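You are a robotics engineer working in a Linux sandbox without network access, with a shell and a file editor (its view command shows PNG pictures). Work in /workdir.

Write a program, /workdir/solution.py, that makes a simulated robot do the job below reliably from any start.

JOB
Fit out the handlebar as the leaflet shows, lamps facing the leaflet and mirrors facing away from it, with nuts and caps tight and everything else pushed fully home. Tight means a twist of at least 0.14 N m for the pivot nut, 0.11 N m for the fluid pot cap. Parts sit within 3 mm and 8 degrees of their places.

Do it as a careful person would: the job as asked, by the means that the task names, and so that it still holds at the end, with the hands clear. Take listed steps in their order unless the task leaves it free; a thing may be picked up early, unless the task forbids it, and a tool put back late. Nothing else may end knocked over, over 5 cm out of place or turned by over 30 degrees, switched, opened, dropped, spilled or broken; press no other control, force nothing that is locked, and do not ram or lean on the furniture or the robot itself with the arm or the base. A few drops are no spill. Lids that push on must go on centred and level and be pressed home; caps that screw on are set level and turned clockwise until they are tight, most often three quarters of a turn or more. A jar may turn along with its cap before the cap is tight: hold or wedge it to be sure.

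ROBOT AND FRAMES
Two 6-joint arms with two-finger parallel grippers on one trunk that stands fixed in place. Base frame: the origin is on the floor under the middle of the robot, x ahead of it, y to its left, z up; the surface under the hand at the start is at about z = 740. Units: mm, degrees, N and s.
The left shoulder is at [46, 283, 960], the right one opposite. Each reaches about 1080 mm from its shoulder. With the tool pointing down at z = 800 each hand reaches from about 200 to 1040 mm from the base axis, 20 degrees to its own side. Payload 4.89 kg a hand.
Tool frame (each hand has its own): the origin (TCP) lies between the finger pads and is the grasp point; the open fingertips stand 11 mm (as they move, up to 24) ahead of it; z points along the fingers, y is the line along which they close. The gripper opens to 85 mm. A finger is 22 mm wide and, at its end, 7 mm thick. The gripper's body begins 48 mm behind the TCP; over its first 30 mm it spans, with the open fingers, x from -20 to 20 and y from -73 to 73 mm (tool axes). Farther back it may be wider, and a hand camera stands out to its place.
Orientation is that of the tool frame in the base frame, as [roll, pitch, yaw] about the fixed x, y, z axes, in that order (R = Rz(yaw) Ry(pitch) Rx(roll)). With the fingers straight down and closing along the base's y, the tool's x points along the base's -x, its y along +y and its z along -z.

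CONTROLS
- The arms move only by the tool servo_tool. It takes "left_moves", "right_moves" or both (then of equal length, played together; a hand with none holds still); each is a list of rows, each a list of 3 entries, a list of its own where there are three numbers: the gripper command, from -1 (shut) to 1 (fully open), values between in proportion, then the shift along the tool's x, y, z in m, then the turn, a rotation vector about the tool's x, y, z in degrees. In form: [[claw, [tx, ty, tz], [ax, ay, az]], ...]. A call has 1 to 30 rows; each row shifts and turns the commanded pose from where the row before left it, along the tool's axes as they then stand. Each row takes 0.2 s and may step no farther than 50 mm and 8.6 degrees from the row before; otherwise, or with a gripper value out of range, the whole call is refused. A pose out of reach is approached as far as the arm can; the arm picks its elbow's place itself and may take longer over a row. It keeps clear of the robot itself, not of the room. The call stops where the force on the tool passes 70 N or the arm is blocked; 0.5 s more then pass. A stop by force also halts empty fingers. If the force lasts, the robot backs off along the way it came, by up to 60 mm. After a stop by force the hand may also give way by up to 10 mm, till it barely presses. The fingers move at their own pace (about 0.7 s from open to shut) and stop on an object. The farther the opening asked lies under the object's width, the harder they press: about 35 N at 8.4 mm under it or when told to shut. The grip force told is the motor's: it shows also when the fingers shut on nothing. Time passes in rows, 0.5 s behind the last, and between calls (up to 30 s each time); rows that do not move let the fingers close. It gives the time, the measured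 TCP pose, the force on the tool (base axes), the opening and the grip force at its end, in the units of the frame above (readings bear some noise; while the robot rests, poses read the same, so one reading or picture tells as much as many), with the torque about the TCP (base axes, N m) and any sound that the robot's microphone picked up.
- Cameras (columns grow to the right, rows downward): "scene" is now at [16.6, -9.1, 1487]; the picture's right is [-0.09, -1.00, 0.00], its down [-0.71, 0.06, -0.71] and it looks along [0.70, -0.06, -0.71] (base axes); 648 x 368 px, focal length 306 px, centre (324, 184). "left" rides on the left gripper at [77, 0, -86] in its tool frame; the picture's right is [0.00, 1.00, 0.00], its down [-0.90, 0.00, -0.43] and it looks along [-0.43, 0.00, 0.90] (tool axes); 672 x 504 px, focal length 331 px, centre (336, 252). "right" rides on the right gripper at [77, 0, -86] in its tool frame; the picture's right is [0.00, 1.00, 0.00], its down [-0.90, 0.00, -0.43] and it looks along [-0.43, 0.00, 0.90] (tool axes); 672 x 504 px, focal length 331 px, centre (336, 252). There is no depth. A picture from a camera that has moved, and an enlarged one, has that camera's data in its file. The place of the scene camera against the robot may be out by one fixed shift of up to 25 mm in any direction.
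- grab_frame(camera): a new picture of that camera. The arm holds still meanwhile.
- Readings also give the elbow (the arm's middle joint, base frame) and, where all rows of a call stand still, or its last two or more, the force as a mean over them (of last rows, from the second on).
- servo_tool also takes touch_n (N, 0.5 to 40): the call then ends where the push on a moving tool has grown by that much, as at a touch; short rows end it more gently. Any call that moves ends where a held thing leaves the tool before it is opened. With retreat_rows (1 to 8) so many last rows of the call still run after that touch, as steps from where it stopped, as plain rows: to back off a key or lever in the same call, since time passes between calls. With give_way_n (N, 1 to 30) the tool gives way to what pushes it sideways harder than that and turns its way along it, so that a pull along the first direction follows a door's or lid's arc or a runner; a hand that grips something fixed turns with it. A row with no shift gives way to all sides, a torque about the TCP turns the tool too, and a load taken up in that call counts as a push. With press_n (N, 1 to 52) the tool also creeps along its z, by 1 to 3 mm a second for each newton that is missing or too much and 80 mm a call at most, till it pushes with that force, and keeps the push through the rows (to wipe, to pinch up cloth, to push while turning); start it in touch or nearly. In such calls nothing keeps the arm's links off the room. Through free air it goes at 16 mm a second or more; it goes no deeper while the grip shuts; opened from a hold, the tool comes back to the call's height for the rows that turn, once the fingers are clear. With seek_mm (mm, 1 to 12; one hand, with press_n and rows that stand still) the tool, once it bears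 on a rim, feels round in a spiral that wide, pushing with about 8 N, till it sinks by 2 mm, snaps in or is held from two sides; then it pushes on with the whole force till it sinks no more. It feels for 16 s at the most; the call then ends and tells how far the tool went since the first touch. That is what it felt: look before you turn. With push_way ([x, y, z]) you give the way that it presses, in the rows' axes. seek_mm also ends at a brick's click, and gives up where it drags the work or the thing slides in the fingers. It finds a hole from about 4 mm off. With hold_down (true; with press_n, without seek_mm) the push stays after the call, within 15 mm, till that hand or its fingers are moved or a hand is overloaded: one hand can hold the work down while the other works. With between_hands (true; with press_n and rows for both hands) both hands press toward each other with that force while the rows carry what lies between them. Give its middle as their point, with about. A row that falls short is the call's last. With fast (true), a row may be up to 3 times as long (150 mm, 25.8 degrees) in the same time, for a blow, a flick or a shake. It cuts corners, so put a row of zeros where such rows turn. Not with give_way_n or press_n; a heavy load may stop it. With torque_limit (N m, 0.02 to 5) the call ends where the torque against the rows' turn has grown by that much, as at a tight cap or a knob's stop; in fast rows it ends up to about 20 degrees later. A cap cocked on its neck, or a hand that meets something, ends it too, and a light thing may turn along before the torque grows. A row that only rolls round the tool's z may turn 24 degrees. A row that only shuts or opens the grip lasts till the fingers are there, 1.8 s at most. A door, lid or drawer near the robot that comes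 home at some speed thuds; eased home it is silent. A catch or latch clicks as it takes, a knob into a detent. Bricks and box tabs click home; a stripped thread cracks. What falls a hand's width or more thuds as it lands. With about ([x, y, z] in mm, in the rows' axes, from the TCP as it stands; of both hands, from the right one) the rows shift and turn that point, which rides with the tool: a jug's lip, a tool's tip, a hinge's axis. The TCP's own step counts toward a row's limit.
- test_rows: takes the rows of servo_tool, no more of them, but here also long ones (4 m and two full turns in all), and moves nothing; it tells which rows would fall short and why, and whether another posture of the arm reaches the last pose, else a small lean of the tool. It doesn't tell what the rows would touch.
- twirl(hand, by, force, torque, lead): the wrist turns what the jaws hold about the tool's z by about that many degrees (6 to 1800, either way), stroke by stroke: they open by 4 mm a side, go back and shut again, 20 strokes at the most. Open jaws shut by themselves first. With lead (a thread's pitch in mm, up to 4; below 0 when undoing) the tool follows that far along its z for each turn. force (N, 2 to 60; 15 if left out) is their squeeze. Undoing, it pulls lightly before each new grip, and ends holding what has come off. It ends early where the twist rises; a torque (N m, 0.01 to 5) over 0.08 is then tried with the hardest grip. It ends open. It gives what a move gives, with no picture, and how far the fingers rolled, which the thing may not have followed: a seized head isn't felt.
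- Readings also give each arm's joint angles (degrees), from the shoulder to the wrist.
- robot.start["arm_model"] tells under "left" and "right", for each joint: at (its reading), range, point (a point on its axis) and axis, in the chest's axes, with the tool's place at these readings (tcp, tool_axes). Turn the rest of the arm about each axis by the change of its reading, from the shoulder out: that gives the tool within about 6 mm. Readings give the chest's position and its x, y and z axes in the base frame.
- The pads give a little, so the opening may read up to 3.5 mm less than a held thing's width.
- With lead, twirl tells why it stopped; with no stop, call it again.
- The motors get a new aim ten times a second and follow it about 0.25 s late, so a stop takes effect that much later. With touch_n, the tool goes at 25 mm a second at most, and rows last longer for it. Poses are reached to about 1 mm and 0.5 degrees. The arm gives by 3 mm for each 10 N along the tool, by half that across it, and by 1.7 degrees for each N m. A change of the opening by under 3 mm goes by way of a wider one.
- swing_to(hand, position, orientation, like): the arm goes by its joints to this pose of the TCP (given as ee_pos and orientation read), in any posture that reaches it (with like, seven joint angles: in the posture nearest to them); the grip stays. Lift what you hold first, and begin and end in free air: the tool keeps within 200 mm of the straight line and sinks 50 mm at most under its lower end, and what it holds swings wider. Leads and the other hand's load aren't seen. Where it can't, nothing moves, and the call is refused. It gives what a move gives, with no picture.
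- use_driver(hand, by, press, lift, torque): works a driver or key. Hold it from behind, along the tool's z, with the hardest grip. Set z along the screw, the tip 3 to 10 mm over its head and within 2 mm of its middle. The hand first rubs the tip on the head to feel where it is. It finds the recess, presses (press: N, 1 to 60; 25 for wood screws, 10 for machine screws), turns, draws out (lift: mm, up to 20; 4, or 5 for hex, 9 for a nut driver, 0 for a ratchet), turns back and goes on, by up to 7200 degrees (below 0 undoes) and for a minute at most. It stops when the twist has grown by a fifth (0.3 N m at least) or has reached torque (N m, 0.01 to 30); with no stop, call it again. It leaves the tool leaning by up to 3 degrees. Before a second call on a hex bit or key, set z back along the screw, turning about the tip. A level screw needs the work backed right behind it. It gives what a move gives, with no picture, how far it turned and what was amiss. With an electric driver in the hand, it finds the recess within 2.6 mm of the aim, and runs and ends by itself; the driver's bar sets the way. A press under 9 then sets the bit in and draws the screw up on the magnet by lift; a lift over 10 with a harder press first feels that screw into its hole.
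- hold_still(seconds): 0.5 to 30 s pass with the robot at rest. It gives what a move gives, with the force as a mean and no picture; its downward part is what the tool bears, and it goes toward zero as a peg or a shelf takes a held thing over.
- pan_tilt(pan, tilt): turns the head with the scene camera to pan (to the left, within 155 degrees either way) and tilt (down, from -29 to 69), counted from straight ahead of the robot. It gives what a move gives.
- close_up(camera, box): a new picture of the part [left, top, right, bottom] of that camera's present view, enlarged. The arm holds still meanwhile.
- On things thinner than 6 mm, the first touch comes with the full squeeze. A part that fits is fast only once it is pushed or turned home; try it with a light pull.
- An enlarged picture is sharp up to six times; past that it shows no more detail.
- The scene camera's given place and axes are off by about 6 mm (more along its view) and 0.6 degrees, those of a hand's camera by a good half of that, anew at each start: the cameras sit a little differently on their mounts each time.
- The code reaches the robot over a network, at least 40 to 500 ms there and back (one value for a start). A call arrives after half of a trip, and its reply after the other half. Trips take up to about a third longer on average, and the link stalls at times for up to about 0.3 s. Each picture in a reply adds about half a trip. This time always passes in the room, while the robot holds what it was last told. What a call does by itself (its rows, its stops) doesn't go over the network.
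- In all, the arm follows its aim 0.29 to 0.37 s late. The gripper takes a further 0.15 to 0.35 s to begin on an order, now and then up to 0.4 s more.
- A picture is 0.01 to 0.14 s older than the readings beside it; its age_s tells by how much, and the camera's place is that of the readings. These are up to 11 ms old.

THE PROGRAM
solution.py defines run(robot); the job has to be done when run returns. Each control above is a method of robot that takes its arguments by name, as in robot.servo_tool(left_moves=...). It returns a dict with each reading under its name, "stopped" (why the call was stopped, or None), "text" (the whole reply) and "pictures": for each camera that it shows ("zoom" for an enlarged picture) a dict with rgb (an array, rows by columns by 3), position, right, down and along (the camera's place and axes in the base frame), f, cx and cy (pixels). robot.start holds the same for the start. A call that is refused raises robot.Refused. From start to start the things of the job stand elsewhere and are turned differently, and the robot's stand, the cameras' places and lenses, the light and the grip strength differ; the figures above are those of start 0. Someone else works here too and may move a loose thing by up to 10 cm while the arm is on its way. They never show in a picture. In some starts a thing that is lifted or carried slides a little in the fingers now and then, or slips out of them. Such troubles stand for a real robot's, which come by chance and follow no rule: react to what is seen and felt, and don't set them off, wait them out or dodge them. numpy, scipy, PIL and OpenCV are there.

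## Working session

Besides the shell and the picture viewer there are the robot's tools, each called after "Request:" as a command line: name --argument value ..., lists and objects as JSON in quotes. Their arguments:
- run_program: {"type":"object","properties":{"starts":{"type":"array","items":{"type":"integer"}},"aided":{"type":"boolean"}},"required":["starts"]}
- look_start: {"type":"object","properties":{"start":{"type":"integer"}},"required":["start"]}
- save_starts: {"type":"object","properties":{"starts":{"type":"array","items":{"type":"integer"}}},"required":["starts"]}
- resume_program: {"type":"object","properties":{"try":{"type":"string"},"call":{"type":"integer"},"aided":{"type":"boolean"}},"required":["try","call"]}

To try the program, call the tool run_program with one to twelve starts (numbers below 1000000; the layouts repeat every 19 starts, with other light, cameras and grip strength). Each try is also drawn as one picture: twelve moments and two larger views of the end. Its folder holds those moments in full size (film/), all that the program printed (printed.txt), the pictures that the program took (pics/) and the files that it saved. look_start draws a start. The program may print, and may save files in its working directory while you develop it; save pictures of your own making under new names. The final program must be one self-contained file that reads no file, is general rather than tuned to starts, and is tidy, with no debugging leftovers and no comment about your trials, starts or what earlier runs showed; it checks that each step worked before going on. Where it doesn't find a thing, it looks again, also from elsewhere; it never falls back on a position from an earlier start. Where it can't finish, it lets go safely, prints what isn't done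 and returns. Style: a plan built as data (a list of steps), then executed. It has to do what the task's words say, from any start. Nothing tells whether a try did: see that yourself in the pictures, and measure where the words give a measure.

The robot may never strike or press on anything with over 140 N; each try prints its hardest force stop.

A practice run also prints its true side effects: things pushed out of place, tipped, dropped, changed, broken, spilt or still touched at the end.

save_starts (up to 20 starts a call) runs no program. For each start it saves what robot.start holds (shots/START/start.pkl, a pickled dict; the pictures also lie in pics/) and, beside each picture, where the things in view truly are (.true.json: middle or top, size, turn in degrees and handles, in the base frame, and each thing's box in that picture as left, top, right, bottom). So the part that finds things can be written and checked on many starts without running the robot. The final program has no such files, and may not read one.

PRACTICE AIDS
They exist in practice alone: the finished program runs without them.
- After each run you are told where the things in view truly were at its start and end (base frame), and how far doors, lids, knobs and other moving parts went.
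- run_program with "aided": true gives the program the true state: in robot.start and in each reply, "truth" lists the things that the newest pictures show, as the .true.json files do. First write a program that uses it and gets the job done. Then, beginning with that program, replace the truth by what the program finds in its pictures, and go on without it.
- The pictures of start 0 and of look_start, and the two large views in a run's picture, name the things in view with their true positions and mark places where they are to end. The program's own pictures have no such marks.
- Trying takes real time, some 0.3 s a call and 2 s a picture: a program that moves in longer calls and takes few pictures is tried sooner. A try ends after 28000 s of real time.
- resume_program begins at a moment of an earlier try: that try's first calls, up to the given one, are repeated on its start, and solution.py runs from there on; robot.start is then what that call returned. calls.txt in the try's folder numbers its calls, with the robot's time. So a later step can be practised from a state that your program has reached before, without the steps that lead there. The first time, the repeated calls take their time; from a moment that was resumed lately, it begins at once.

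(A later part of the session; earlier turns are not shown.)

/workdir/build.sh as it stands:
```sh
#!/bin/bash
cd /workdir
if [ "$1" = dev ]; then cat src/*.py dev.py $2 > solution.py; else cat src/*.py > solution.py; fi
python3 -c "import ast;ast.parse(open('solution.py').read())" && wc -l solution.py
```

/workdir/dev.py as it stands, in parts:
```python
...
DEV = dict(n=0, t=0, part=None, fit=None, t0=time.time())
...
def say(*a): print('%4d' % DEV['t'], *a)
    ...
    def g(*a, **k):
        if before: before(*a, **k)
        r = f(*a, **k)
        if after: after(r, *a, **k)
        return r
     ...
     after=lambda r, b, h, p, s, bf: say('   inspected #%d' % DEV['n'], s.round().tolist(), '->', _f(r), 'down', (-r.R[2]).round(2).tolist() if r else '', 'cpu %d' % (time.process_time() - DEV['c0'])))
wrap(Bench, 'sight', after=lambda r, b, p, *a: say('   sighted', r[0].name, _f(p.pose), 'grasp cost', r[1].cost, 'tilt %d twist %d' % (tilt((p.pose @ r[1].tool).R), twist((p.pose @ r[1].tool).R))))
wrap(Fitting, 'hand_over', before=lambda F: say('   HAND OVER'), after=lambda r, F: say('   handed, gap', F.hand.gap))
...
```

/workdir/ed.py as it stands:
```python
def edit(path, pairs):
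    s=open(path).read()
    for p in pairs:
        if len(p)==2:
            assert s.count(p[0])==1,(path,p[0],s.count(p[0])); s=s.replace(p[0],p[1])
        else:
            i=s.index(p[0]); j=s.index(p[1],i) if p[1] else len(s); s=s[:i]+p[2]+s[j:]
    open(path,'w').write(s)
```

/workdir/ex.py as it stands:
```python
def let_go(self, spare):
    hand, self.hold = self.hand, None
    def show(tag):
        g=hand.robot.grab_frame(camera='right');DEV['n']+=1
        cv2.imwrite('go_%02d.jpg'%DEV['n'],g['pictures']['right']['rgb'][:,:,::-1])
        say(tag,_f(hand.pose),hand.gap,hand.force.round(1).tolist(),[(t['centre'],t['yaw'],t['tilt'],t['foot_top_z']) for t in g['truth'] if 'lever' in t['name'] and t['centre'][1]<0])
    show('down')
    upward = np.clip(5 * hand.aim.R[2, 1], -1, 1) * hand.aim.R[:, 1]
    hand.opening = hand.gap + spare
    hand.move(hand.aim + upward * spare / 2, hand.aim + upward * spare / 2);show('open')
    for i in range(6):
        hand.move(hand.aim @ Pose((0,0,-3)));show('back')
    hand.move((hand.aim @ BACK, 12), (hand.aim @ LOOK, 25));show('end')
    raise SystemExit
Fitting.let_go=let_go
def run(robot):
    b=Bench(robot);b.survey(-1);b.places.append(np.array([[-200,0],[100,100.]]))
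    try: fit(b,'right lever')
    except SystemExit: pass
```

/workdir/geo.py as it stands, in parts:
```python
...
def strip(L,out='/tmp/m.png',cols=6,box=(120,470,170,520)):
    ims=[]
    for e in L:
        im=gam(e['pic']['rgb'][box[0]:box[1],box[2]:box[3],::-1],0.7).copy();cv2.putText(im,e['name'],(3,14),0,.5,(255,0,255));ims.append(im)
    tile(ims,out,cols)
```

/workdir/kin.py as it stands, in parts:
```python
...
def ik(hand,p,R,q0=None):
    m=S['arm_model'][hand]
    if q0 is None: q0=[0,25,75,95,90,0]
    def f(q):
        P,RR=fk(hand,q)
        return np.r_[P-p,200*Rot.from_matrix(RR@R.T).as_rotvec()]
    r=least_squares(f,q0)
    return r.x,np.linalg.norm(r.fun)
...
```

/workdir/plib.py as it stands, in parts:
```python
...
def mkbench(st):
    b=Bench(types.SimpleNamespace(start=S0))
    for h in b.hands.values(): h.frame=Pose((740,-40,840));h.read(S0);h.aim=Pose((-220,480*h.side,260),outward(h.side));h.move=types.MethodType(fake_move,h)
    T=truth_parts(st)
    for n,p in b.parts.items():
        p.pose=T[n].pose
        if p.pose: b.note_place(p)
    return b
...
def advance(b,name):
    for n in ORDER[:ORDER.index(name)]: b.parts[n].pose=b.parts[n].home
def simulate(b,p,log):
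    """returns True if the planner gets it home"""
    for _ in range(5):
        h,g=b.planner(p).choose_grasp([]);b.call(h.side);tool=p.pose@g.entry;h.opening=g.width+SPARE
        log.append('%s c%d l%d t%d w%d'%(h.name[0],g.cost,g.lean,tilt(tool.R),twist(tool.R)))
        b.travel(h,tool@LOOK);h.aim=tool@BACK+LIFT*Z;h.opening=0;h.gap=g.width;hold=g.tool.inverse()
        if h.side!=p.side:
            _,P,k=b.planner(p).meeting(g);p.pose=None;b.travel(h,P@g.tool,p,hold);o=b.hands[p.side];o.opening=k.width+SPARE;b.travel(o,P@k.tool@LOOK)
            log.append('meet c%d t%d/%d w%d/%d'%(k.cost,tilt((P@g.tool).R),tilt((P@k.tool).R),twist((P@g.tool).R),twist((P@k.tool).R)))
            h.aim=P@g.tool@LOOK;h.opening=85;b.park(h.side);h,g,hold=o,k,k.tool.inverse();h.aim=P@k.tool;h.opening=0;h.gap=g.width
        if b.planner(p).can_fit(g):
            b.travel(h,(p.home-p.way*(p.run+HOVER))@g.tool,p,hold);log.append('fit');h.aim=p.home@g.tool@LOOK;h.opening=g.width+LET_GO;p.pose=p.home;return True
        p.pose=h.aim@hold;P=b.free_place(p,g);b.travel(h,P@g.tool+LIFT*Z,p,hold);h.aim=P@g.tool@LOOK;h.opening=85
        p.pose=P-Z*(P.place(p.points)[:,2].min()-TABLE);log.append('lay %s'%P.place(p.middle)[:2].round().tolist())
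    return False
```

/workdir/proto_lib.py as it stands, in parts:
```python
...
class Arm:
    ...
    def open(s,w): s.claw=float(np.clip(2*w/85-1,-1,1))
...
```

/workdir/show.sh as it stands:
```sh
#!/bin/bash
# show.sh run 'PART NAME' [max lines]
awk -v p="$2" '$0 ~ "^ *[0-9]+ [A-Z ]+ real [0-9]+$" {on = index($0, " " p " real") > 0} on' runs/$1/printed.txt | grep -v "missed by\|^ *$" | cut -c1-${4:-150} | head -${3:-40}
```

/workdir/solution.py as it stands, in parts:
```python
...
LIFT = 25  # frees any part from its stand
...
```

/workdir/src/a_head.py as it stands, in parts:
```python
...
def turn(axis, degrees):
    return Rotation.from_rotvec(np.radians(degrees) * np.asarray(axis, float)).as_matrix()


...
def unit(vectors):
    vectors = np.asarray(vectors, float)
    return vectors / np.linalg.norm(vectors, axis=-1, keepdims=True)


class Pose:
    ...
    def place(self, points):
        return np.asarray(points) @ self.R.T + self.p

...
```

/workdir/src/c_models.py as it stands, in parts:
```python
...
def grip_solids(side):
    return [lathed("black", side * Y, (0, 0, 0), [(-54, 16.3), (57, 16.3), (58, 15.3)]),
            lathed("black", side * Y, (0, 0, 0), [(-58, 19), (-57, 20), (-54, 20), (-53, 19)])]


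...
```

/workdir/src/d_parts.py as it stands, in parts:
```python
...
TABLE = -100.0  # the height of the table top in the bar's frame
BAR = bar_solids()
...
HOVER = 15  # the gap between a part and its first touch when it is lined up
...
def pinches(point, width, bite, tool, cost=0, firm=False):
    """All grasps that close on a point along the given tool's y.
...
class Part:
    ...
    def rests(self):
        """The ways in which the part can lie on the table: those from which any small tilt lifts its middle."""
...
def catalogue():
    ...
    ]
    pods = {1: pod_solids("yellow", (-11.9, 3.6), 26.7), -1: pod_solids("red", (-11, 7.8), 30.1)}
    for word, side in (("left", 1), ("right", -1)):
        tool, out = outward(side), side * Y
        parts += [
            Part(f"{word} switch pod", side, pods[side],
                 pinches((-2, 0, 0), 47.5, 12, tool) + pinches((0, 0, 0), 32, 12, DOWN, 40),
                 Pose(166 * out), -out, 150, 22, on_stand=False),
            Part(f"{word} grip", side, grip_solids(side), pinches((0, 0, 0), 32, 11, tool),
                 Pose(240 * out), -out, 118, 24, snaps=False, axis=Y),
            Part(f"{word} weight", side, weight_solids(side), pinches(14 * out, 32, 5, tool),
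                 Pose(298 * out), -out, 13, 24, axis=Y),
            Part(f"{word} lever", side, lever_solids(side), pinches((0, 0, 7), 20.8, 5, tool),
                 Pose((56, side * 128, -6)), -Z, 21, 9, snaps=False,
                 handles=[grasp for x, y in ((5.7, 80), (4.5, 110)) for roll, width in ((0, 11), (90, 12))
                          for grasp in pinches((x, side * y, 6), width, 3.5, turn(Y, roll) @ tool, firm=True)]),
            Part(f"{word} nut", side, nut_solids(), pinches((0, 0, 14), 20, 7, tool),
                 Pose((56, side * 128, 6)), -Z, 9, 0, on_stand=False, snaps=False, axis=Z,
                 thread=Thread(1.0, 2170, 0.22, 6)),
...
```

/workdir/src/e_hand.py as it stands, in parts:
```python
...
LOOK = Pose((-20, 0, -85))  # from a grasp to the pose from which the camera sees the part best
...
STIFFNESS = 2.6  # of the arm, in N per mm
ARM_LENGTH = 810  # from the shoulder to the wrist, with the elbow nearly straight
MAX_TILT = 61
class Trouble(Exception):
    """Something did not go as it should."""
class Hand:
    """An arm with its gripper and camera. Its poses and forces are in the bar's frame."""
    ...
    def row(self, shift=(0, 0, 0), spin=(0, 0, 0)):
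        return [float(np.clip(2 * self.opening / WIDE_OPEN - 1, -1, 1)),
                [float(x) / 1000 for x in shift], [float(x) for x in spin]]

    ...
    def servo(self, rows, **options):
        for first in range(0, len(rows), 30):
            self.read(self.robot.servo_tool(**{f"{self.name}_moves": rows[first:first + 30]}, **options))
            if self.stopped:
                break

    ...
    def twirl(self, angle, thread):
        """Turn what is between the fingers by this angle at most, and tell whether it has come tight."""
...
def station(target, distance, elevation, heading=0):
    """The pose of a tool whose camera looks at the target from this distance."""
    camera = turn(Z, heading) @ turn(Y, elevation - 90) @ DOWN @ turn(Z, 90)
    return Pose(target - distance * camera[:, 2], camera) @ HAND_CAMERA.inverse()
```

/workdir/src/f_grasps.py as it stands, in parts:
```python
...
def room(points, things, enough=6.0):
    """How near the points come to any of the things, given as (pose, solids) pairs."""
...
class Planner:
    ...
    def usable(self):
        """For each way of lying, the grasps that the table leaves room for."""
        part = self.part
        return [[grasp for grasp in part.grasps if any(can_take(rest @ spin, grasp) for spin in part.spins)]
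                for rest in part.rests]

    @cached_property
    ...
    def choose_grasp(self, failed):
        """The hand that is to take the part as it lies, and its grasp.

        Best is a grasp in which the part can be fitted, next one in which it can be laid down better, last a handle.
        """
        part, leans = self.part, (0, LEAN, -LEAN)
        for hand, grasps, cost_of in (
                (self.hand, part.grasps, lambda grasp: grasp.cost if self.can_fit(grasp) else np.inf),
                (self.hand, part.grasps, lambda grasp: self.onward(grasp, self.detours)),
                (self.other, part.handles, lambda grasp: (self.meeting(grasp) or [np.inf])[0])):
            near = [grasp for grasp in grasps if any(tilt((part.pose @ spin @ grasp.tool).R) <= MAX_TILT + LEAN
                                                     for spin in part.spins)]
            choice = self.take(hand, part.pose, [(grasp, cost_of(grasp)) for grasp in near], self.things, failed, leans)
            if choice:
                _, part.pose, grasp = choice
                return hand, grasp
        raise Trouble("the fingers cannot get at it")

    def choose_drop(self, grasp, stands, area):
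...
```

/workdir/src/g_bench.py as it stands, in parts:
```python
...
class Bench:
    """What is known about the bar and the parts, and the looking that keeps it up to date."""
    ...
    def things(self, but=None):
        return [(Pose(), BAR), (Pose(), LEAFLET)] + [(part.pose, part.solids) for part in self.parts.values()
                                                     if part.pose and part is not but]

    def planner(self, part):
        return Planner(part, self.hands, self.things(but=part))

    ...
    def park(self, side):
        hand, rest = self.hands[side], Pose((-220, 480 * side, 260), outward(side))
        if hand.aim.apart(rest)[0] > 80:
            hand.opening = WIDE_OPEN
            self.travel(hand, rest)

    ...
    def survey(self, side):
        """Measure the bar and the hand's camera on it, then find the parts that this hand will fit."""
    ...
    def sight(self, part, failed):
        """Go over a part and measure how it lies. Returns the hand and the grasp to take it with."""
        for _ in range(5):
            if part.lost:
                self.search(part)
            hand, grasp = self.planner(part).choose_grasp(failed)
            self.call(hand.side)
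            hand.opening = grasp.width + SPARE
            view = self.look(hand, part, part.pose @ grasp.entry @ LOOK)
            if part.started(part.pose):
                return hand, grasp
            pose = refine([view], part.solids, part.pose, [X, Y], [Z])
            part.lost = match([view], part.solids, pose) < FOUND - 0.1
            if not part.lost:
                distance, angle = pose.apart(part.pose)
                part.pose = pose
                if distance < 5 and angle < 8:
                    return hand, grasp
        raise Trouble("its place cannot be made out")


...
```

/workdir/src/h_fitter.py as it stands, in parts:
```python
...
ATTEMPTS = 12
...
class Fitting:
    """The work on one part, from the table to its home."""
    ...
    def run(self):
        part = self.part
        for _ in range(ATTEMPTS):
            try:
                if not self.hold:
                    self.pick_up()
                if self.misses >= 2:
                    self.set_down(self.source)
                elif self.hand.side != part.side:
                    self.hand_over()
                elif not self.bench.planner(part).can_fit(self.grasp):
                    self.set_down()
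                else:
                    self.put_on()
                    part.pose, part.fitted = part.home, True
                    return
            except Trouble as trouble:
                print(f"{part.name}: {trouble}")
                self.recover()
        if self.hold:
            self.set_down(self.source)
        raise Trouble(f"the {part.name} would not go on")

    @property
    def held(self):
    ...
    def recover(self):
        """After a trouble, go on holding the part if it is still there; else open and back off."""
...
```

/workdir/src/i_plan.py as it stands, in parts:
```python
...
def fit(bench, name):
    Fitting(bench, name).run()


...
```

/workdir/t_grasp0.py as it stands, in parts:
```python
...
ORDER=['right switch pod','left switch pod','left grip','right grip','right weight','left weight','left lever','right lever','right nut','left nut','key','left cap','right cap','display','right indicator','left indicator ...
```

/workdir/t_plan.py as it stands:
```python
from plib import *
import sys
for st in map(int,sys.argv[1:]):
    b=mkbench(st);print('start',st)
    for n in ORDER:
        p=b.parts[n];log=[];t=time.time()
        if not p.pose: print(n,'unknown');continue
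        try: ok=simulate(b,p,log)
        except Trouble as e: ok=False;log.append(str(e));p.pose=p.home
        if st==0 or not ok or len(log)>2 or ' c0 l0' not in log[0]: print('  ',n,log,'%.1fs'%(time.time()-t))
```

```bash
cd /workdir; cat > t_str.py <<'E'
from plib import *
from kin import ik
b=mkbench(0)
def stretch(h,tool):
    tool=h.frame@tool;c=tool.place((0,0,-242))-h.shoulder;hd=np.arctan2(c[1],c[0])+h.side*np.arcsin(134/np.hypot(*c[:2]))
    w=c-100*unit(np.cross(tool.R[:,2],(-np.sin(hd),np.cos(hd),0)));return round(np.sqrt(w@w-134**2))
for n in ORDER:
    p=b.parts[n];h=b.hands[p.side];g=min(p.grasps,key=lambda g:g.cost);t=p.home@g.tool
    T=t@LOOK;W=h.frame@T
    print(n,[stretch(h,x) for x in (t,t@LOOK,t-p.way*(p.run+HOVER)+LIFT*Z,Pose((*T.p[:2],125),t.R))],T.p.round(),ik(h.name,W.p,W.R)[0][2].round())
for s,h in b.hands.items():
    print([stretch(h,station(np.array([10,20*s,-10]),280,e,hd*s)) for e,hd in ((68,0),(52,70),(27,0),(52,-80))],[stretch(h,station(np.array([x,y*s,z]),330,e)) for x,y,z,e in ((-140,110,-90,80),(-120,360,-90,80),(100,380,-40,50))])
    print([stretch(h,station(np.array([x,y*s,TABLE]),360,80)) for x in (-140,70) for y in (-90,130,370)])
E
python3 t_str.py; grep -h "missed by" runs/022*/printed.txt | head -20; ./show.sh 022_start58 HEADLAMP
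```

```text
right switch pod [613, 642, 588, 653] [  -2. -146.   94.] 76.0
left switch pod [640, 671, 598, 681] [ -2. 146.  94.] 70.0
left grip [617, 647, 594, 657] [  0. 220.  97.] 75.0
right grip [597, 625, 589, 636] [   0. -220.   97.] 80.0
right weight [587, 615, 591, 624] [   0. -292.  103.] 82.0
left weight [600, 629, 601, 637] [  0. 292. 103.] 79.0
left lever [711, 741, 725, 747] [ 56. 108. 105.] 50.0
right lever [681, 710, 697, 717] [  56. -108.  105.] 59.0
right nut [685, 716, 698, 717] [  56. -108.  122.] 58.0
left nut [714, 746, 727, 747] [ 56. 108. 122.] 48.0
key [683, 718, 698, 723] [-52. -20. 111.] 57.0
left cap [690, 726, 704, 721] [  0.  60. 139.] 55.0
right cap [655, 691, 669, 686] [  0. -60. 139.] 65.0
display [691, 726, 706, 721] [  0.  20. 140.] 55.0
right indicator [708, 739, 721, 740] [ 59. -52. 123.] 51.0
left indicator [741, 773, 754, 774] [ 59.  52. 123.] 38.0
headlamp [780, 813, 794, 810] [ 60. -20. 135.] 11.0
left mirror [521, 503, 530, 500] [-51. 128. 136.] 104.0
right mirror [481, 462, 491, 459] [ -51. -128.  136.] 111.0
[749, 791, 512, 673] [643, 583, 551]
[757, 638, 569, 914, 815, 759]
[710, 743, 457, 645] [610, 576, 546]
[709, 607, 562, 873, 790, 754]
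  77    missed by [-3.8, -1.6, -0.8] [-0.0, -0.0, 1.0]
  80    missed by [3.6, 1.4, 0.6] [1.0, -0.0, 0.0]
 145    missed by [1.8, -4.4, -0.5] [-0.0, -1.0, -0.0]
 295    missed by [0.5, -3.4, 0.0] [0.0, 0.0, 0.0]
1155    missed by [-1.1, 0.1, -3.8] [0.0, 0.0, -1.0]
1191    missed by [-1.3, 0.3, 3.3] [-0.0, 0.0, 0.0]
1248    missed by [0.9, 0.0, -3.4] [4.0, -1.0, 0.0]
1255    missed by [-2.6, 0.8, 1.5] [-0.0, 0.0, 0.0]
1287    missed by [1.8, 3.3, -0.4] [0.0, 1.0, 0.0]
 268    missed by [-0.7, -1.5, -3.2] [1.0, 1.0, 0.0]
 295    missed by [-2.3, -2.3, 1.1] [-0.0, -1.0, -0.0]
 356    missed by [-3.0, 0.7, -1.2] [0.0, -1.0, -0.0]
 854    missed by [0.1, 1.0, -3.5] [-0.0, -0.0, -0.0]
1167    missed by [2.7, 0.1, 1.7] [-0.0, 0.0, -0.0]
1192    missed by [-0.1, 1.1, -3.1] [0.0, 0.0, -0.0]
1221    missed by [1.3, -0.7, -3.5] [3.0, -1.0, 1.0]
1332    missed by [-2.5, 1.5, -2.4] [-0.0, 0.0, -0.0]
1363    missed by [-0.0, 0.2, -3.2] [-0.0, 0.0, 0.0]
1396    missed by [1.1, -0.3, -3.2] [4.0, -0.0, 0.0]
1431    missed by [2.2, -0.4, -3.3] [0.0, 0.0, -0.0]
1221 HEADLAMP real 1629
1225    sighted [-82.0, 338.3, -94.0] [0.0, 0.0, 0.2] grasp cost 0.0 tilt 0 twist 89
1235    picked gap 38.7
1242    heard snap
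1242    feel [0.4, 0.3, 0.5] F [0, 0, -2] gap 38.7 S
1243    press [0.4, 0.3, 0.4] F [-2, 2, 19] gap 38.7 
1246    unload [0.4, 0.3, 0.4] F [4, -1, 2] gap 38.7 
1250    home? match 0.75 short -0.7
```

```bash
cd /workdir; sed -i 's/^ARM_LENGTH = 810  # from the shoulder to the wrist, with the elbow nearly straight/ARM_LENGTH = 816  # from the shoulder to the wrist/' src/e_hand.py; export OMP_NUM_THREADS=1 OPENBLAS_NUM_THREADS=1; (timeout 560 python3 t_plan.py 1 2 3 4 5 6 7 8 9 > /tmp/a.txt 2>&1 &  timeout 560 python3 t_plan.py 10 11 12 13 14 15 16 17 18 > /tmp/b.txt 2>&1; wait); cat /tmp/a.txt /tmp/b.txt
```

```text
start 1
start 2
start 3
start 4
start 5
start 6
start 7
start 8
start 9
start 10
start 11
start 12
   left nut ['l c30 l0 t29 w-15', 'lay [-93.0, 57.0]', 'l c0 l0 t0 w89', 'fit'] 14.9s
start 13
start 14
start 15
start 16
start 17
start 18
```

```bash
cd /workdir; cat > t_rand.py <<'E'
from plib import *
import sys,random
mode,seed,N=sys.argv[1],int(sys.argv[2]),int(sys.argv[3]);names=sys.argv[4:] or None
rng=random.Random(seed);tot=good=0
POST=[(Pose(),[BAR[1],BAR[4]])]
for i in range(N):
    st=rng.randrange(19);b=mkbench(st)
    n=rng.choice([x for x in ORDER if (mode=='drop' or not b.parts[x].on_stand) and (not names or any(k in x for k in names))]);advance(b,n);p=b.parts[n]
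    if not p.pose: continue
    for _ in range(100):
        a=rng.uniform(0,6.28);r=rng.uniform(30,100) if mode=='move' else rng.uniform(0,60);d=np.array([r*np.cos(a),r*np.sin(a),0])
        if mode=='move': P=Pose(p.pose.p+d,turn(Z,rng.uniform(-30,30))@p.pose.R);k=-1
        else:
            k=rng.randrange(len(p.rests));P=Pose(p.pose.place(p.middle)*(1,1,0)+d,turn(Z,rng.uniform(0,360)))@p.rests[k]
        sk=P.place(p.skin)
        if room(sk,b.things(but=p),4)>3 and sk[:,0].min()>-240 and (mode=='drop' or room(sk,b.stands,2)>1): break
    else: continue
    p.pose=P;log=[];t=time.time();desc='%d st%d %s mid %s down %s'%(i,st,n,P.place(p.middle)[:2].round().tolist(),(-P.R[2]).round(1).tolist())
    try: ok=simulate(b,p,log)
    except Trouble as e: ok=False;log.append(str(e))
    tot+=1;good+=ok
    if not ok or len(log)>2 and mode=='move' or len(log)>4 or names: print('OK ' if ok else 'BAD',desc,log,'%.0fs'%(time.time()-t),flush=True)
    if not ok: pickle.dump((st,n,P.p,P.R),open('/tmp/bad_%s_%d_%d.pkl'%(mode,seed,i),'wb'))
print(good,'of',tot)
E
export OMP_NUM_THREADS=1 OPENBLAS_NUM_THREADS=1; (timeout 540 python3 t_rand.py move 1 90 > /tmp/a.txt 2>&1 &  timeout 540 python3 t_rand.py drop 2 50 > /tmp/b.txt 2>&1; wait); cat /tmp/a.txt /tmp/b.txt | cut -c1-230
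```

```text
OK  18 st6 left nut mid [-32.0, 84.0] down [-0.0, -0.0, -1.0] ['l c95 l0 t15 w12', 'lay [-104.0, 57.0]', 'l c0 l0 t0 w89', 'fit'] 12s
OK  44 st12 left nut mid [-23.0, 179.0] down [-0.0, -0.0, -1.0] ['l c30 l0 t30 w19', 'lay [-153.0, 197.0]', 'l c0 l0 t0 w89', 'fit'] 16s
OK  55 st18 left nut mid [-83.0, 7.0] down [-0.0, -0.0, -1.0] ['l c80 l0 t0 w3', 'lay [-102.0, 57.0]', 'l c0 l0 t0 w89', 'fit'] 9s
OK  78 st14 right nut mid [-9.0, -96.0] down [-0.0, -0.0, -1.0] ['r c110 l0 t29 w-3', 'lay [-101.0, -43.0]', 'r c0 l0 t0 w-90', 'fit'] 18s
OK  79 st2 left cap mid [-84.0, 23.0] down [-0.0, -0.0, -1.0] ['l c80 l0 t0 w35', 'lay [-99.0, 57.0]', 'l c0 l0 t0 w89', 'fit'] 6s
90 of 90
OK  7 st11 left cap mid [-96.0, 45.0] down [0.0, -0.0, 1.0] ['l c215 l0 t45 w76', 'lay [-161.0, 77.0]', 'l c62 l0 t59 w-74', 'lay [-161.0, 117.0]', 'l c0 l0 t0 w89', 'fit'] 9s
OK  10 st14 left cap mid [-217.0, 54.0] down [0.7, 0.7, -0.0] ['l c90 l0 t0 w14', 'lay [-181.0, 97.0]', 'l c62 l0 t59 w105', 'lay [-181.0, 57.0]', 'l c0 l0 t0 w89', 'fit'] 7s
OK  11 st8 left indicator mid [-102.0, 481.0] down [0.1, 1.0, -0.0] ['l c197 l0 t45 w75', 'lay [-146.0, 197.0]', 'l c212 l0 t29 w90', 'lay [-186.0, 177.0]', 'l c62 l0 t60 w-92', 'fit'] 9s
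OK  16 st0 left cap mid [-130.0, 110.0] down [0.0, -0.0, 1.0] ['l c200 l0 t60 w95', 'lay [-155.0, 97.0]', 'l c62 l0 t59 w105', 'lay [-155.0, 57.0]', 'l c0 l0 t0 w89', 'fit'] 8s
OK  18 st1 right switch pod mid [-206.0, -147.0] down [-0.8, -0.0, 0.6] ['r c160 l0 t38 w-89', 'lay [-196.0, -163.0]', 'r c100 l0 t59 w-90', 'lay [-196.0, -123.0]', 'r c0 l0 t0 w0', 'fit'] 11s
OK  22 st10 right nut mid [-103.0, -65.0] down [0.0, -0.0, 1.0] ['r c200 l0 t60 w88', 'lay [-162.0, -163.0]', 'r c110 l0 t60 w-104', 'lay [-162.0, -143.0]', 'r c0 l0 t0 w-90', 'fit'] 9s
OK  25 st7 left cap mid [-100.0, 35.0] down [0.7, 0.7, -0.0] ['l c90 l0 t0 w44', 'lay [-133.0, 77.0]', 'l c62 l0 t59 w105', 'lay [-133.0, 57.0]', 'l c0 l0 t0 w89', 'fit'] 8s
BAD 41 st2 right mirror mid [104.0, -414.0] down [-1.0, -0.0, 0.0] ['the fingers cannot get at it'] 2s
OK  49 st13 left indicator mid [-102.0, 453.0] down [-1.0, -0.0, -0.0] ['l c130 l0 t0 w85', 'lay [-160.0, 197.0]', 'l c270 l0 t60 w90', 'lay [-160.0, 117.0]', 'l c207 l0 t45 w90', 'lay [-160.0, 77.0]', 'l c70 l0 t59 w90', 'fit'] 8
49 of 50
```

```bash
cd /workdir; python3 - <<'E'
from ed import edit
edit('src/h_fitter.py',[
('''        part = self.part
        for _ in range(ATTEMPTS):
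            try:
''','''        part, troubles = self.part, []
        for _ in range(ATTEMPTS):
            try:
'''),
('''                self.recover()
        if self.hold:
''','''                self.recover()
                troubles.append(str(trouble))
                if troubles[-4:] == [str(trouble)] * 4:
                    break
        if self.hold:
'''),
])
edit('src/g_bench.py',[
('''            hand, grasp = self.planner(part).choose_grasp(failed)
''','''            choice = self.planner(part).choose_grasp(failed)
            if not choice:
                part.lost = True
                raise Trouble("the fingers cannot get at it")
            hand, grasp = choice
'''),
])
edit('src/f_grasps.py',[
('''                return hand, grasp
        raise Trouble("the fingers cannot get at it")
''','''                return hand, grasp
        return None
'''),
('The hand that is to take the part as it lies, and its grasp.','The hand that is to take the part as it lies, and its grasp, if there is one.'),
])
edit('plib.py',[("h,g=b.planner(p).choose_grasp([]);b.call","c=b.planner(p).choose_grasp([])\n        if not c: raise Trouble('no grasp')\n        h,g=c;b.call")])
edit('dev.py',[("'grasp cost', r[1].cost,","'grasp cost', r[1].cost, 'lean', r[1].lean, 'w', r[1].width,")])
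E
cat > drops.py <<'E'

# ---- practice: let go of parts as they are lifted, so that the recovery can be tried
import random, os
def short_screw(self):
    self.part.pose, self.hold = self.held, None
    self.hand.twirl(200, self.part.thread)
Fitting.screw_on = short_screw
Fitting.out_of_line = lambda s, l: 0
_check_home = Fitting.check_home
Fitting.check_home = lambda F, fast: None if F.part.thread else _check_home(F, fast)
_move = Hand.move
def move(hand, *legs, step=45):
    F = DEV['fit']
    if F and F.hold and F.part.name in DEV['drop'] and hand.opening == 0:
        DEV['drop'].remove(F.part.name)
        rows, aim = [], hand.aim
        for leg in legs:
            t, length = leg if isinstance(leg, tuple) else (leg, step)
            rows += hand.rows(aim, t, length); aim = t
        k = RNG.randrange(4, len(rows) + 1); rows += [hand.row(), hand.row(), hand.row()]
        for r in rows[k:]: r[0] = min(1.0, 2 * (hand.gap + 10) / 85 - 1)
        hand.servo(rows); hand.aim = hand.pose
        say('   DROPPED in row', k, 'of', len(rows) - 3); hand.gap = 0
        raise Trouble('dropped')
    return _move(hand, *legs, step=step)
Hand.move = move
def claim(order):
    for i in order:
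        try: os.mkdir('/tmp/claim_%s_%d' % (TAG, i)); return GROUPS[i]
        except FileExistsError: pass
    return GROUPS[order[-1]]
def run(robot):
    global RNG
    RNG = random.Random(str(robot.start['left_ee_pos']) + str(robot.start['left_force']))
    bench = Bench(robot); out = []; DEV['drop'] = []
    bench.survey(1); bench.survey(-1)
    group = claim([0] if bench.parts['right lever'].lost else list(range(1, len(GROUPS))) + [0])
    DEV['drop'] = [n for n in group if not n.startswith('=')]; print('GROUP', group)
    for name in group:
        name = name.strip('=')
        try: fit(bench, name); out.append(f'{name} ok')
        except (Trouble, robot.Refused) as t:
            print('FAILED', name, t); out.append(name + ' FAILED')
    for side in bench.hands:
        with suppress(Trouble): bench.park(side)
    print('\n' * 3 + ' ' * 2500); print(out)
E
cat > grp.py <<'E'
TAG='a'
GROUPS=[['=right lever','left lever','right nut','left mirror'],
 ['right switch pod','right grip','right weight','right cap','display'],
 ['left switch pod','left grip','left weight','key','left cap'],
 ['right indicator','left indicator','headlamp','right mirror','key']]
E
mv grp.py groups.txt; cat drops.py groups.txt > ex.py; ./build.sh dev ex.py
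cat > t_edge.py <<'E'
from plib import *
def rv(p,r): return Pose(p,Rotation.from_rotvec(np.radians(r)).as_matrix())
for n,P in (('right lever',rv([-102.9,-124.4,-89.8],[4.2,-94.5,-4.1])),('right lever',rv([-77,-115,-91],[0,0,0])),('left lever',rv([-78,115,-91],[0,0,0])),('right grip',None)):
    b=mkbench(10);advance(b,n);p=b.parts[n];log=[]
    p.pose=P or Pose((-123,-304.6,-82.5),turn(X,-2));t=time.time()
    try: simulate(b,p,log)
    except Trouble as e: log.append(str(e))
    print(n,log,round(time.time()-t))
E
timeout 300 python3 t_edge.py
```

```text
1701 solution.py
right lever ['l c30 l0 t6 w89', 'meet c30 t44/44 w0/0', 'fit'] 9
right lever ['r c0 l10 t9 w-89', 'fit'] 1
left lever ['l c0 l-10 t9 w89', 'fit'] 1
right grip ['no grasp'] 15
```

```bash
cd /workdir; python3 - <<'E'
from ed import edit
edit('src/d_parts.py',[
('''grip_solids(side), pinches((0, 0, 0), 32, 11, tool),
''','''grip_solids(side),
                 [grasp for y in (0, -32, 36) for grasp in pinches(y * out, 32, 11, tool, abs(y))],
'''),
])
E
timeout 300 python3 t_edge.py | tail -1; rm -rf /tmp/claim_*; ./build.sh dev ex.py
```

```text
right grip ['r c32 l0 t1 w-89', 'fit'] 4
1702 solution.py
```

Request:
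run_program --starts '[29,22,23,26]' --aided true

```text
start 29: the program ran to its end; ended at 1106 s after 284 calls; force stops 0; side effects: none; picture: runs/025_start29/film.png
truly, at the start (base frame, mm): ribbed grip middle [579.0, 258.0, 764.0], turned 180.0 degrees; brake lever middle [660.0, 148.0, 755.0], turned 90.0 degrees; ribbed grip middle [579.0, -338.0, 764.0], turned 0.0 degrees; brake lever middle [630.0, -237.0, 748.0], turned -90.0 degrees; bar-end weight middle [580.0, 376.0, 764.0], turned -180.0 degrees; yellow-button switch pod middle [542.0, 116.0, 764.0], turned 178.0 degrees; bar-end weight middle [580.0, -456.0, 764.0], turned 0.0 degrees; red-button switch pod middle [564.0, -201.0, 766.0], turned -7.0 degrees; handlebar mirror middle [846.0, 340.0, 836.0], turned -90.0 degrees; pivot nut middle [604.0, 59.0, 750.0], turned -109.0 degrees; fluid pot cap middle [638.0, -17.0, 747.0], turned -83.0 degrees; indicator lamp middle [659.0, 388.0, 770.0], turned -90.0 degrees; handlebar mirror middle [846.0, -420.0, 836.0], turned -90.0 degrees; pivot nut middle [645.0, -102.0, 750.0], turned -86.0 degrees; fluid pot cap middle [549.0, -114.0, 747.0], turned -76.0 degrees; indicator lamp middle [659.0, -468.0, 770.0], turned -90.0 degrees
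truly, at the end (base frame, mm): ribbed grip middle [579.0, 258.0, 764.0], turned 180.0 degrees; brake lever middle [801.0, 160.0, 835.0], turned 91.0 degrees; ribbed grip middle [579.0, -338.0, 764.0], turned 0.0 degrees; brake lever middle [801.0, -240.0, 835.0], turned -90.0 degrees; bar-end weight middle [580.0, 376.0, 764.0], turned -180.0 degrees; yellow-button switch pod middle [542.0, 116.0, 764.0], turned 178.0 degrees; bar-end weight middle [580.0, -456.0, 764.0], turned 0.0 degrees; red-button switch pod middle [564.0, -201.0, 766.0], turned -7.0 degrees; handlebar mirror middle [882.0, 331.0, 761.0], turned -93.0 degrees; pivot nut middle [604.0, 59.0, 750.0], turned -109.0 degrees; fluid pot cap middle [638.0, -17.0, 747.0], turned -83.0 degrees; indicator lamp middle [659.0, 388.0, 770.0], turned -90.0 degrees; handlebar mirror middle [846.0, -420.0, 836.0], turned -90.0 degrees; pivot nut middle [796.0, -168.0, 861.0], turned 54.0 degrees; fluid pot cap middle [549.0, -114.0, 747.0], turned -76.0 degrees; indicator lamp middle [659.0, -468.0, 770.0], turned -90.0 degrees
                                                                                                                                                                                                                                                                                                                                                                                                                                                                                                                                                                                                                                                                                                                                                                                                                                                                                                                                                                                                                                                                                                                                                                                                                                                                                                                                              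                                                                                                                                                                                                                                                                                                                                                                                                                                                                                                                                                                                                                                                                                                                                                                                                                                                                                                                                                                                                                                                                                                                                                                           
['right lever ok', 'left lever ok', 'right nut ok', 'left mirror FAILED']

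start 22: the program ran to its end; ended at 1366 s after 476 calls; force stops 0; side effects: none; picture: runs/025_start22/film.png
truly, at the start (base frame, mm): ribbed grip middle [579.0, 258.0, 764.0], turned 180.0 degrees; brake lever middle [660.0, 148.0, 755.0], turned 90.0 degrees; ribbed grip middle [579.0, -338.0, 764.0], turned 0.0 degrees; brake lever middle [651.0, -228.0, 755.0], turned -94.0 degrees; bar-end weight middle [580.0, 376.0, 764.0], turned -180.0 degrees; yellow-button switch pod middle [566.0, 124.0, 764.0], turned 176.0 degrees; bar-end weight middle [580.0, -456.0, 764.0], turned 0.0 degrees; red-button switch pod middle [553.0, -200.0, 766.0], turned -6.0 degrees; handlebar mirror middle [846.0, 340.0, 836.0], turned -90.0 degrees; pivot nut middle [572.0, 61.0, 750.0], turned -105.0 degrees; fluid pot cap middle [575.0, 13.0, 747.0], turned -96.0 degrees; indicator lamp middle [659.0, 388.0, 770.0], turned -90.0 degrees; handlebar mirror middle [846.0, -420.0, 836.0], turned -90.0 degrees; pivot nut middle [650.0, -45.0, 750.0], turned -79.0 degrees; fluid pot cap middle [585.0, -94.0, 747.0], turned -100.0 degrees; indicator lamp middle [659.0, -468.0, 770.0], turned -90.0 degrees
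truly, at the end (base frame, mm): ribbed grip middle [579.0, 258.0, 764.0], turned 180.0 degrees; brake lever middle [660.0, 148.0, 755.0], turned 90.0 degrees; ribbed grip middle [579.0, -338.0, 764.0], turned 0.0 degrees; brake lever middle [651.0, -228.0, 755.0], turned -94.0 degrees; bar-end weight middle [580.0, 376.0, 764.0], turned -180.0 degrees; yellow-button switch pod middle [566.0, 124.0, 764.0], turned 176.0 degrees; bar-end weight middle [580.0, -456.0, 764.0], turned 0.0 degrees; red-button switch pod middle [553.0, -200.0, 766.0], turned -6.0 degrees; handlebar mirror middle [846.0, 340.0, 836.0], turned -90.0 degrees; pivot nut middle [572.0, 61.0, 750.0], turned -105.0 degrees; fluid pot cap middle [575.0, 13.0, 747.0], turned -96.0 degrees; indicator lamp middle [799.0, 32.0, 850.0], turned -90.0 degrees; handlebar mirror middle [846.0, -394.0, 748.0], turned -66.0 degrees; pivot nut middle [650.0, -45.0, 750.0], turned -79.0 degrees; fluid pot cap middle [586.0, -94.0, 747.0], turned -100.0 degrees; indicator lamp middle [799.0, -112.0, 850.0], turned -90.0 degrees
                                                                                                                                                                                                                                                                                                                                                                                                                                                                                                                                                                                                                                                                                                                                                                                                                                                                                                                                                                                                                                                                                                                                                                                                                                                                                                                                                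                                                                                                                                                                                                                                                                                                                                                                                                                                                                                                                                                                                                                                                                                                                                                                                                                                                                                                                                                                                                                                                                                                                                                   
['right indicator ok', 'left indicator ok', 'headlamp ok', 'right mirror FAILED', 'key FAILED']

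start 23: the program ran to its end; ended at 731 s after 261 calls; force stops 0; side effects: hb pod r on the floor; picture: runs/025_start23/film.png
truly, at the start (base frame, mm): ribbed grip middle [579.0, 258.0, 764.0], turned 180.0 degrees; brake lever middle [660.0, 148.0, 755.0], turned 90.0 degrees; ribbed grip middle [579.0, -338.0, 764.0], turned 0.0 degrees; brake lever middle [652.0, -228.0, 755.0], turned -92.0 degrees; bar-end weight middle [580.0, 376.0, 764.0], turned -180.0 degrees; yellow-button switch pod middle [580.0, 147.0, 764.0], turned -167.0 degrees; bar-end weight middle [580.0, -456.0, 764.0], turned 0.0 degrees; red-button switch pod middle [545.0, -201.0, 766.0], turned -4.0 degrees; handlebar mirror middle [846.0, 340.0, 836.0], turned -90.0 degrees; pivot nut middle [653.0, -64.0, 750.0], turned -107.0 degrees; fluid pot cap middle [560.0, 12.0, 747.0], turned -65.0 degrees; indicator lamp middle [659.0, 388.0, 770.0], turned -90.0 degrees; handlebar mirror middle [846.0, -420.0, 836.0], turned -90.0 degrees; pivot nut middle [595.0, -155.0, 750.0], turned -100.0 degrees; fluid pot cap middle [549.0, -136.0, 747.0], turned -81.0 degrees; indicator lamp middle [659.0, -468.0, 770.0], turned -90.0 degrees
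truly, at the end (base frame, mm): ribbed grip middle [579.0, 258.0, 764.0], turned 180.0 degrees; brake lever middle [660.0, 148.0, 755.0], turned 90.0 degrees; ribbed grip middle [740.0, -261.0, 839.0], turned 0.0 degrees; brake lever middle [652.0, -228.0, 755.0], turned -92.0 degrees; bar-end weight middle [580.0, 376.0, 764.0], turned -180.0 degrees; yellow-button switch pod middle [580.0, 147.0, 764.0], turned -167.0 degrees; bar-end weight middle [740.0, -344.0, 840.0], turned 180.0 degrees; handlebar mirror middle [846.0, 340.0, 836.0], turned -90.0 degrees; pivot nut middle [653.0, -64.0, 750.0], turned -107.0 degrees; fluid pot cap middle [560.0, 12.0, 747.0], turned -65.0 degrees; indicator lamp middle [659.0, 388.0, 770.0], turned -90.0 degrees; handlebar mirror middle [846.0, -420.0, 836.0], turned -90.0 degrees; pivot nut middle [595.0, -155.0, 750.0], turned -100.0 degrees; fluid pot cap middle [740.0, -120.0, 879.0], turned 55.0 degrees; indicator lamp middle [659.0, -468.0, 770.0], turned -90.0 degrees; blue key middle [580.0, -40.0, 769.0], turned -90.0 degrees
                                                                                                                                                                                                                                                                                                                                                                                                                                                                                                                                                                                                                                                                                                                                                                                                                                                                                                                                                                                                                                                                                                                                                                                                                                                                                                                                                       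                                                                                                                                                                                                                                                                                                                                                                                                                                                                                                                                                                                                                                                                                                                                                                                                                                                                                                                                                                                                                                                                                                                                              
['right switch pod FAILED', 'right grip ok', 'right weight ok', 'right cap ok', 'display ok']

start 26: the program ran to its end; ended at 863 s after 301 calls; force stops 0; side effects: hb pod l on the floor; picture: runs/025_start26/film.png
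truly, at the start (base frame, mm): ribbed grip middle [579.0, 258.0, 764.0], turned 180.0 degrees; brake lever middle [660.0, 148.0, 755.0], turned 90.0 degrees; ribbed grip middle [579.0, -338.0, 764.0], turned 0.0 degrees; brake lever middle [651.0, -228.0, 755.0], turned -94.0 degrees; bar-end weight middle [580.0, 376.0, 764.0], turned -180.0 degrees; yellow-button switch pod middle [564.0, 115.0, 764.0], turned 163.0 degrees; bar-end weight middle [580.0, -456.0, 764.0], turned 0.0 degrees; red-button switch pod middle [552.0, -212.0, 766.0], turned 9.0 degrees; handlebar mirror middle [846.0, 340.0, 836.0], turned -90.0 degrees; pivot nut middle [638.0, 21.0, 750.0], turned -117.0 degrees; fluid pot cap middle [640.0, -79.0, 747.0], turned -78.0 degrees; indicator lamp middle [659.0, 388.0, 770.0], turned -90.0 degrees; handlebar mirror middle [846.0, -420.0, 836.0], turned -90.0 degrees; pivot nut middle [554.0, -151.0, 750.0], turned -120.0 degrees; fluid pot cap middle [641.0, -30.0, 747.0], turned -90.0 degrees; indicator lamp middle [659.0, -468.0, 770.0], turned -90.0 degrees
truly, at the end (base frame, mm): ribbed grip middle [740.0, 180.0, 839.0], turned 180.0 degrees; brake lever middle [660.0, 148.0, 755.0], turned 90.0 degrees; ribbed grip middle [579.0, -338.0, 764.0], turned 0.0 degrees; brake lever middle [651.0, -228.0, 755.0], turned -94.0 degrees; bar-end weight middle [740.0, 264.0, 840.0], turned 180.0 degrees; yellow-button switch pod middle [151.0, 294.0, 24.0], turned 44.0 degrees; bar-end weight middle [580.0, -456.0, 764.0], turned 0.0 degrees; red-button switch pod middle [552.0, -212.0, 766.0], turned 9.0 degrees; handlebar mirror middle [846.0, 340.0, 836.0], turned -90.0 degrees; pivot nut middle [638.0, 21.0, 750.0], turned -117.0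 degrees; fluid pot cap middle [641.0, -82.0, 747.0], turned -80.0 degrees; indicator lamp middle [659.0, 388.0, 770.0], turned -90.0 degrees; handlebar mirror middle [846.0, -420.0, 836.0], turned -90.0 degrees; pivot nut middle [554.0, -151.0, 750.0], turned -120.0 degrees; fluid pot cap middle [740.0, 40.0, 879.0], turned -130.0 degrees; indicator lamp middle [659.0, -468.0, 770.0], turned -90.0 degrees
                                                                                                                                                                                                                                                                                                                                                                                                                                                                                                                                                                                                                                                                                                                                                                                                                                                                                                                                                                                                                                                                                                                                                                                                                                                                                                                                                                                                                                                                                                                                                                                                                                                                                                                                                                                                                                                                                                                                                                                                                                                                      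                                                                                                                                                                                                                                                                                                                                                                                                                                   
['left switch pod FAILED', 'left grip ok', 'left weight ok', 'key FAILED', 'left cap ok']
```

```bash
cd /workdir; ./show.sh 025_start29 'RIGHT LEVER' 30 150; ./show.sh 025_start23 'RIGHT SWITCH POD' 14 150; ./show.sh 025_start26 'LEFT SWITCH POD' 14 150;  ./show.sh 025_start26 'KEY' 50 150; ./show.sh 025_start22 'KEY' 60 150
```

```text
  97 RIGHT LEVER real 170
  97    SEARCH right lever
 159    inspected #22 [-110.0, -190.0, -91.0] -> [-103.0, -124.4, -89.6] [3.6, -90.0, -4.0] down [-1.0, -0.08, -0.0] cpu 15
 194    #23 sight true [630.0, -237.0, 748.0] -90.0 90 minus est [-0.5, -0.0, -1.0]
 194    sighted left [-103.1, -124.4, -89.6] [3.6, -90.0, -4.1] grasp cost 45.0 lean 0 w 12 tilt 10 twist 90
 202    #24 note_looks true [631.0, -237.0, 748.0] -90.0 90 minus est [0.2, 0.1, -0.9]
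 202    looks 0.84 [3.0, 0.5, -0.1] [0.2, -1.6, -1.2]
 205    picked gap 11.9
 205    HAND OVER
 210    #25 measure_hold true [634.0, -47.0, 956.0] -12.0 46 minus est [-0.5, -0.4, -0.7]
 217    #26 hand_over true [634.0, -47.0, 956.0] -12.0 46 minus est [-0.4, -0.5, 0.2]
 228    #27 note_looks true [634.0, -48.0, 956.0] -11.0 45 minus est [-0.3, -0.2, 1.4]
 228    looks 0.87 [0.4, -0.3, 0.1] [-0.4, 0.2, 0.7]
 235    handed, gap 20.9
 239    #28 measure_hold true [800.0, -240.0, 874.0] -90.0 0 minus est [1.3, -0.0, -0.2]
 243    feel [0.0, -0.6, -0.1] F [1, 0, -1] gap 20.9 S
 244    press [0.1, -0.5, -0.2] F [-4, -1, 18] gap 20.9 
 247    unload [0.2, -0.5, -0.1] F [0, 0, 0] gap 20.9 
 251    home? match 0.84 short -0.1
  89 RIGHT SWITCH POD real 156
 118    #16 sight true [545.0, -201.0, 766.0] -4.0 90 minus est [0.7, -0.8, -0.3]
 118    sighted right [-193.4, -161.0, -78.0] [0.0, 0.0, -3.9] grasp cost 0.0 lean 0 w 47.5 tilt 0 twist -86
 126    #17 note_looks true [545.0, -201.0, 766.0] -4.0 90 minus est [-0.1, -0.6, -0.3]
 126    looks 0.86 [-0.6, 0.7, -0.9] [-1.1, -0.3, 0.2]
 130    heard thud
 130    DROPPED in row 8 of 8
right switch pod: dropped
 134    SEARCH right switch pod
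 156    inspected #24 [-43.0, -42.0, -71.0] -> None down  cpu 6
 212    inspected #34 [156.0, -451.0, -71.0] -> None down  cpu 1
 243    inspected #42 [-3.0, -35.0, -75.0] -> [16.2, -37.5, -89.0] [66.9, 73.1, 64.6] down [0.09, -1.0, 0.04] cpu 9
right switch pod: the fingers cannot get at it
 243    SEARCH right switch pod
  97 LEFT SWITCH POD real 172
 132    #16 sight true [564.0, 115.0, 764.0] 163.0 90 minus est [0.1, 0.1, -0.9]
 132    sighted left [-174.7, 153.4, -78.0] [0.0, 0.0, -16.6] grasp cost 0.0 lean 0 w 47.5 tilt 0 twist 106
 140    #17 note_looks true [563.0, 115.0, 764.0] 164.0 90 minus est [-0.3, 0.6, -0.9]
 140    looks 0.92 [0.1, 0.2, 0.5] [-1.1, 0.0, 0.2]
 143    DROPPED in row 7 of 8
left switch pod: dropped
 145    heard thud
 148    SEARCH left switch pod
 173    inspected #24 [10.0, 45.0, -74.0] -> [10.1, 37.3, -83.4] [73.8, 63.4, -63.4] down [0.99, -0.14, 0.01] cpu 10
left switch pod: the fingers cannot get at it
 173    SEARCH left switch pod
 211    inspected #31 [57.0, 42.0, -74.0] -> None down  cpu 6
 233    inspected #37 [-13.0, 31.0, -74.0] -> [12.0, 35.7, -86.8] [-1.0, -126.8, 126.8] down [-0.0, 1.0, -0.0] cpu 10
 565 KEY real 800
 571    sighted left [-160.2, -0.5, -94.0] [0.0, 0.0, 0.2] grasp cost 0.0 lean 0 w 8 tilt 0 twist 89
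 578    looks 0.66 [-0.1, -0.1, -0.5] [-0.1, -0.0, 0.1]
 582    DROPPED in row 8 of 8
key: dropped
 587    SEARCH key
 605    inspected #97 [-112.0, -20.0, -96.0] -> [-93.4, 2.1, -77.6] [116.9, 8.6, -71.0] down [0.81, -0.52, 0.27] cpu 4
 615    sighted left [-91.8, 1.2, -77.6] [5.2, -110.6, 49.1] grasp cost 225.0 lean -10 w 24 tilt 31 twist -29
key: the hand met something on the way to it
 624    sighted left [-90.9, 0.6, -77.6] [4.0, -110.5, 48.3] grasp cost 225.0 lean -10 w 24 tilt 31 twist -28
key: the hand met something on the way to it
 633    sighted left [-90.8, 0.4, -77.6] [3.8, -110.4, 48.1] grasp cost 177.0 lean -10 w 24 tilt 31 twist -27
key: it is not between the fingers
 645    SEARCH key
 663    inspected #107 [-115.0, -14.0, -96.0] -> [-87.7, -1.4, -100.5] [105.0, 20.9, -116.8] down [0.99, -0.06, -0.12] cpu 3
key: the fingers cannot get at it
 663    SEARCH key
 686    inspected #114 [-114.0, -14.0, -96.0] -> [-87.7, -1.0, -99.9] [105.3, 21.6, -115.8] down [0.99, -0.06, -0.11] cpu 3
key: the fingers cannot get at it
 686    SEARCH key
 709    inspected #121 [-115.0, -14.0, -96.0] -> [-88.0, 1.4, -95.5] [111.1, 28.7, -111.1] down [1.0, -0.0, -0.0] cpu 4
key: the fingers cannot get at it
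 709    SEARCH key
 733    inspected #128 [-115.0, -14.0, -96.0] -> [-87.6, -0.9, -98.5] [107.4, 22.6, -114.7] down [1.0, -0.05, -0.08] cpu 4
key: the fingers cannot get at it
FAILED key the key would not go on
1230 KEY real 1728
1250    sighted left [-160.7, 0.6, -94.0] [0.0, 0.0, -0.1] grasp cost 0.0 lean 0 w 8 tilt 0 twist 90
1258    looks 0.50 [-0.3, -0.4, -0.4] [0.1, -0.2, -0.0]
1261    DROPPED in row 7 of 8
key: dropped
1265    SEARCH key
1284    inspected #192 [-178.0, -35.0, -96.0] -> [-191.5, -63.2, -95.7] [-50.4, 79.4, 50.4] down [1.0, -0.0, -0.0] cpu 4
key: the fingers cannot get at it
1284    SEARCH key
1307    inspected #199 [-178.0, -35.0, -96.0] -> [-191.7, -63.6, -94.9] [-50.6, 79.3, 50.6] down [1.0, -0.0, -0.0] cpu 4
key: the fingers cannot get at it
1307    SEARCH key
1331    inspected #206 [-178.0, -35.0, -96.0] -> [-191.4, -63.2, -95.5] [-50.5, 79.4, 50.5] down [1.0, -0.0, -0.0] cpu 4
key: the fingers cannot get at it
1331    SEARCH key
1354    inspected #213 [-178.0, -35.0, -96.0] -> [-192.5, -63.4, -95.1] [-49.9, 79.6, 49.9] down [1.0, -0.0, -0.0] cpu 4
key: the fingers cannot get at it
FAILED key the key would not go on
['right indicator ok', 'left indicator ok', 'headlamp ok', 'right mirror FAILED', 'key FAILED']
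```

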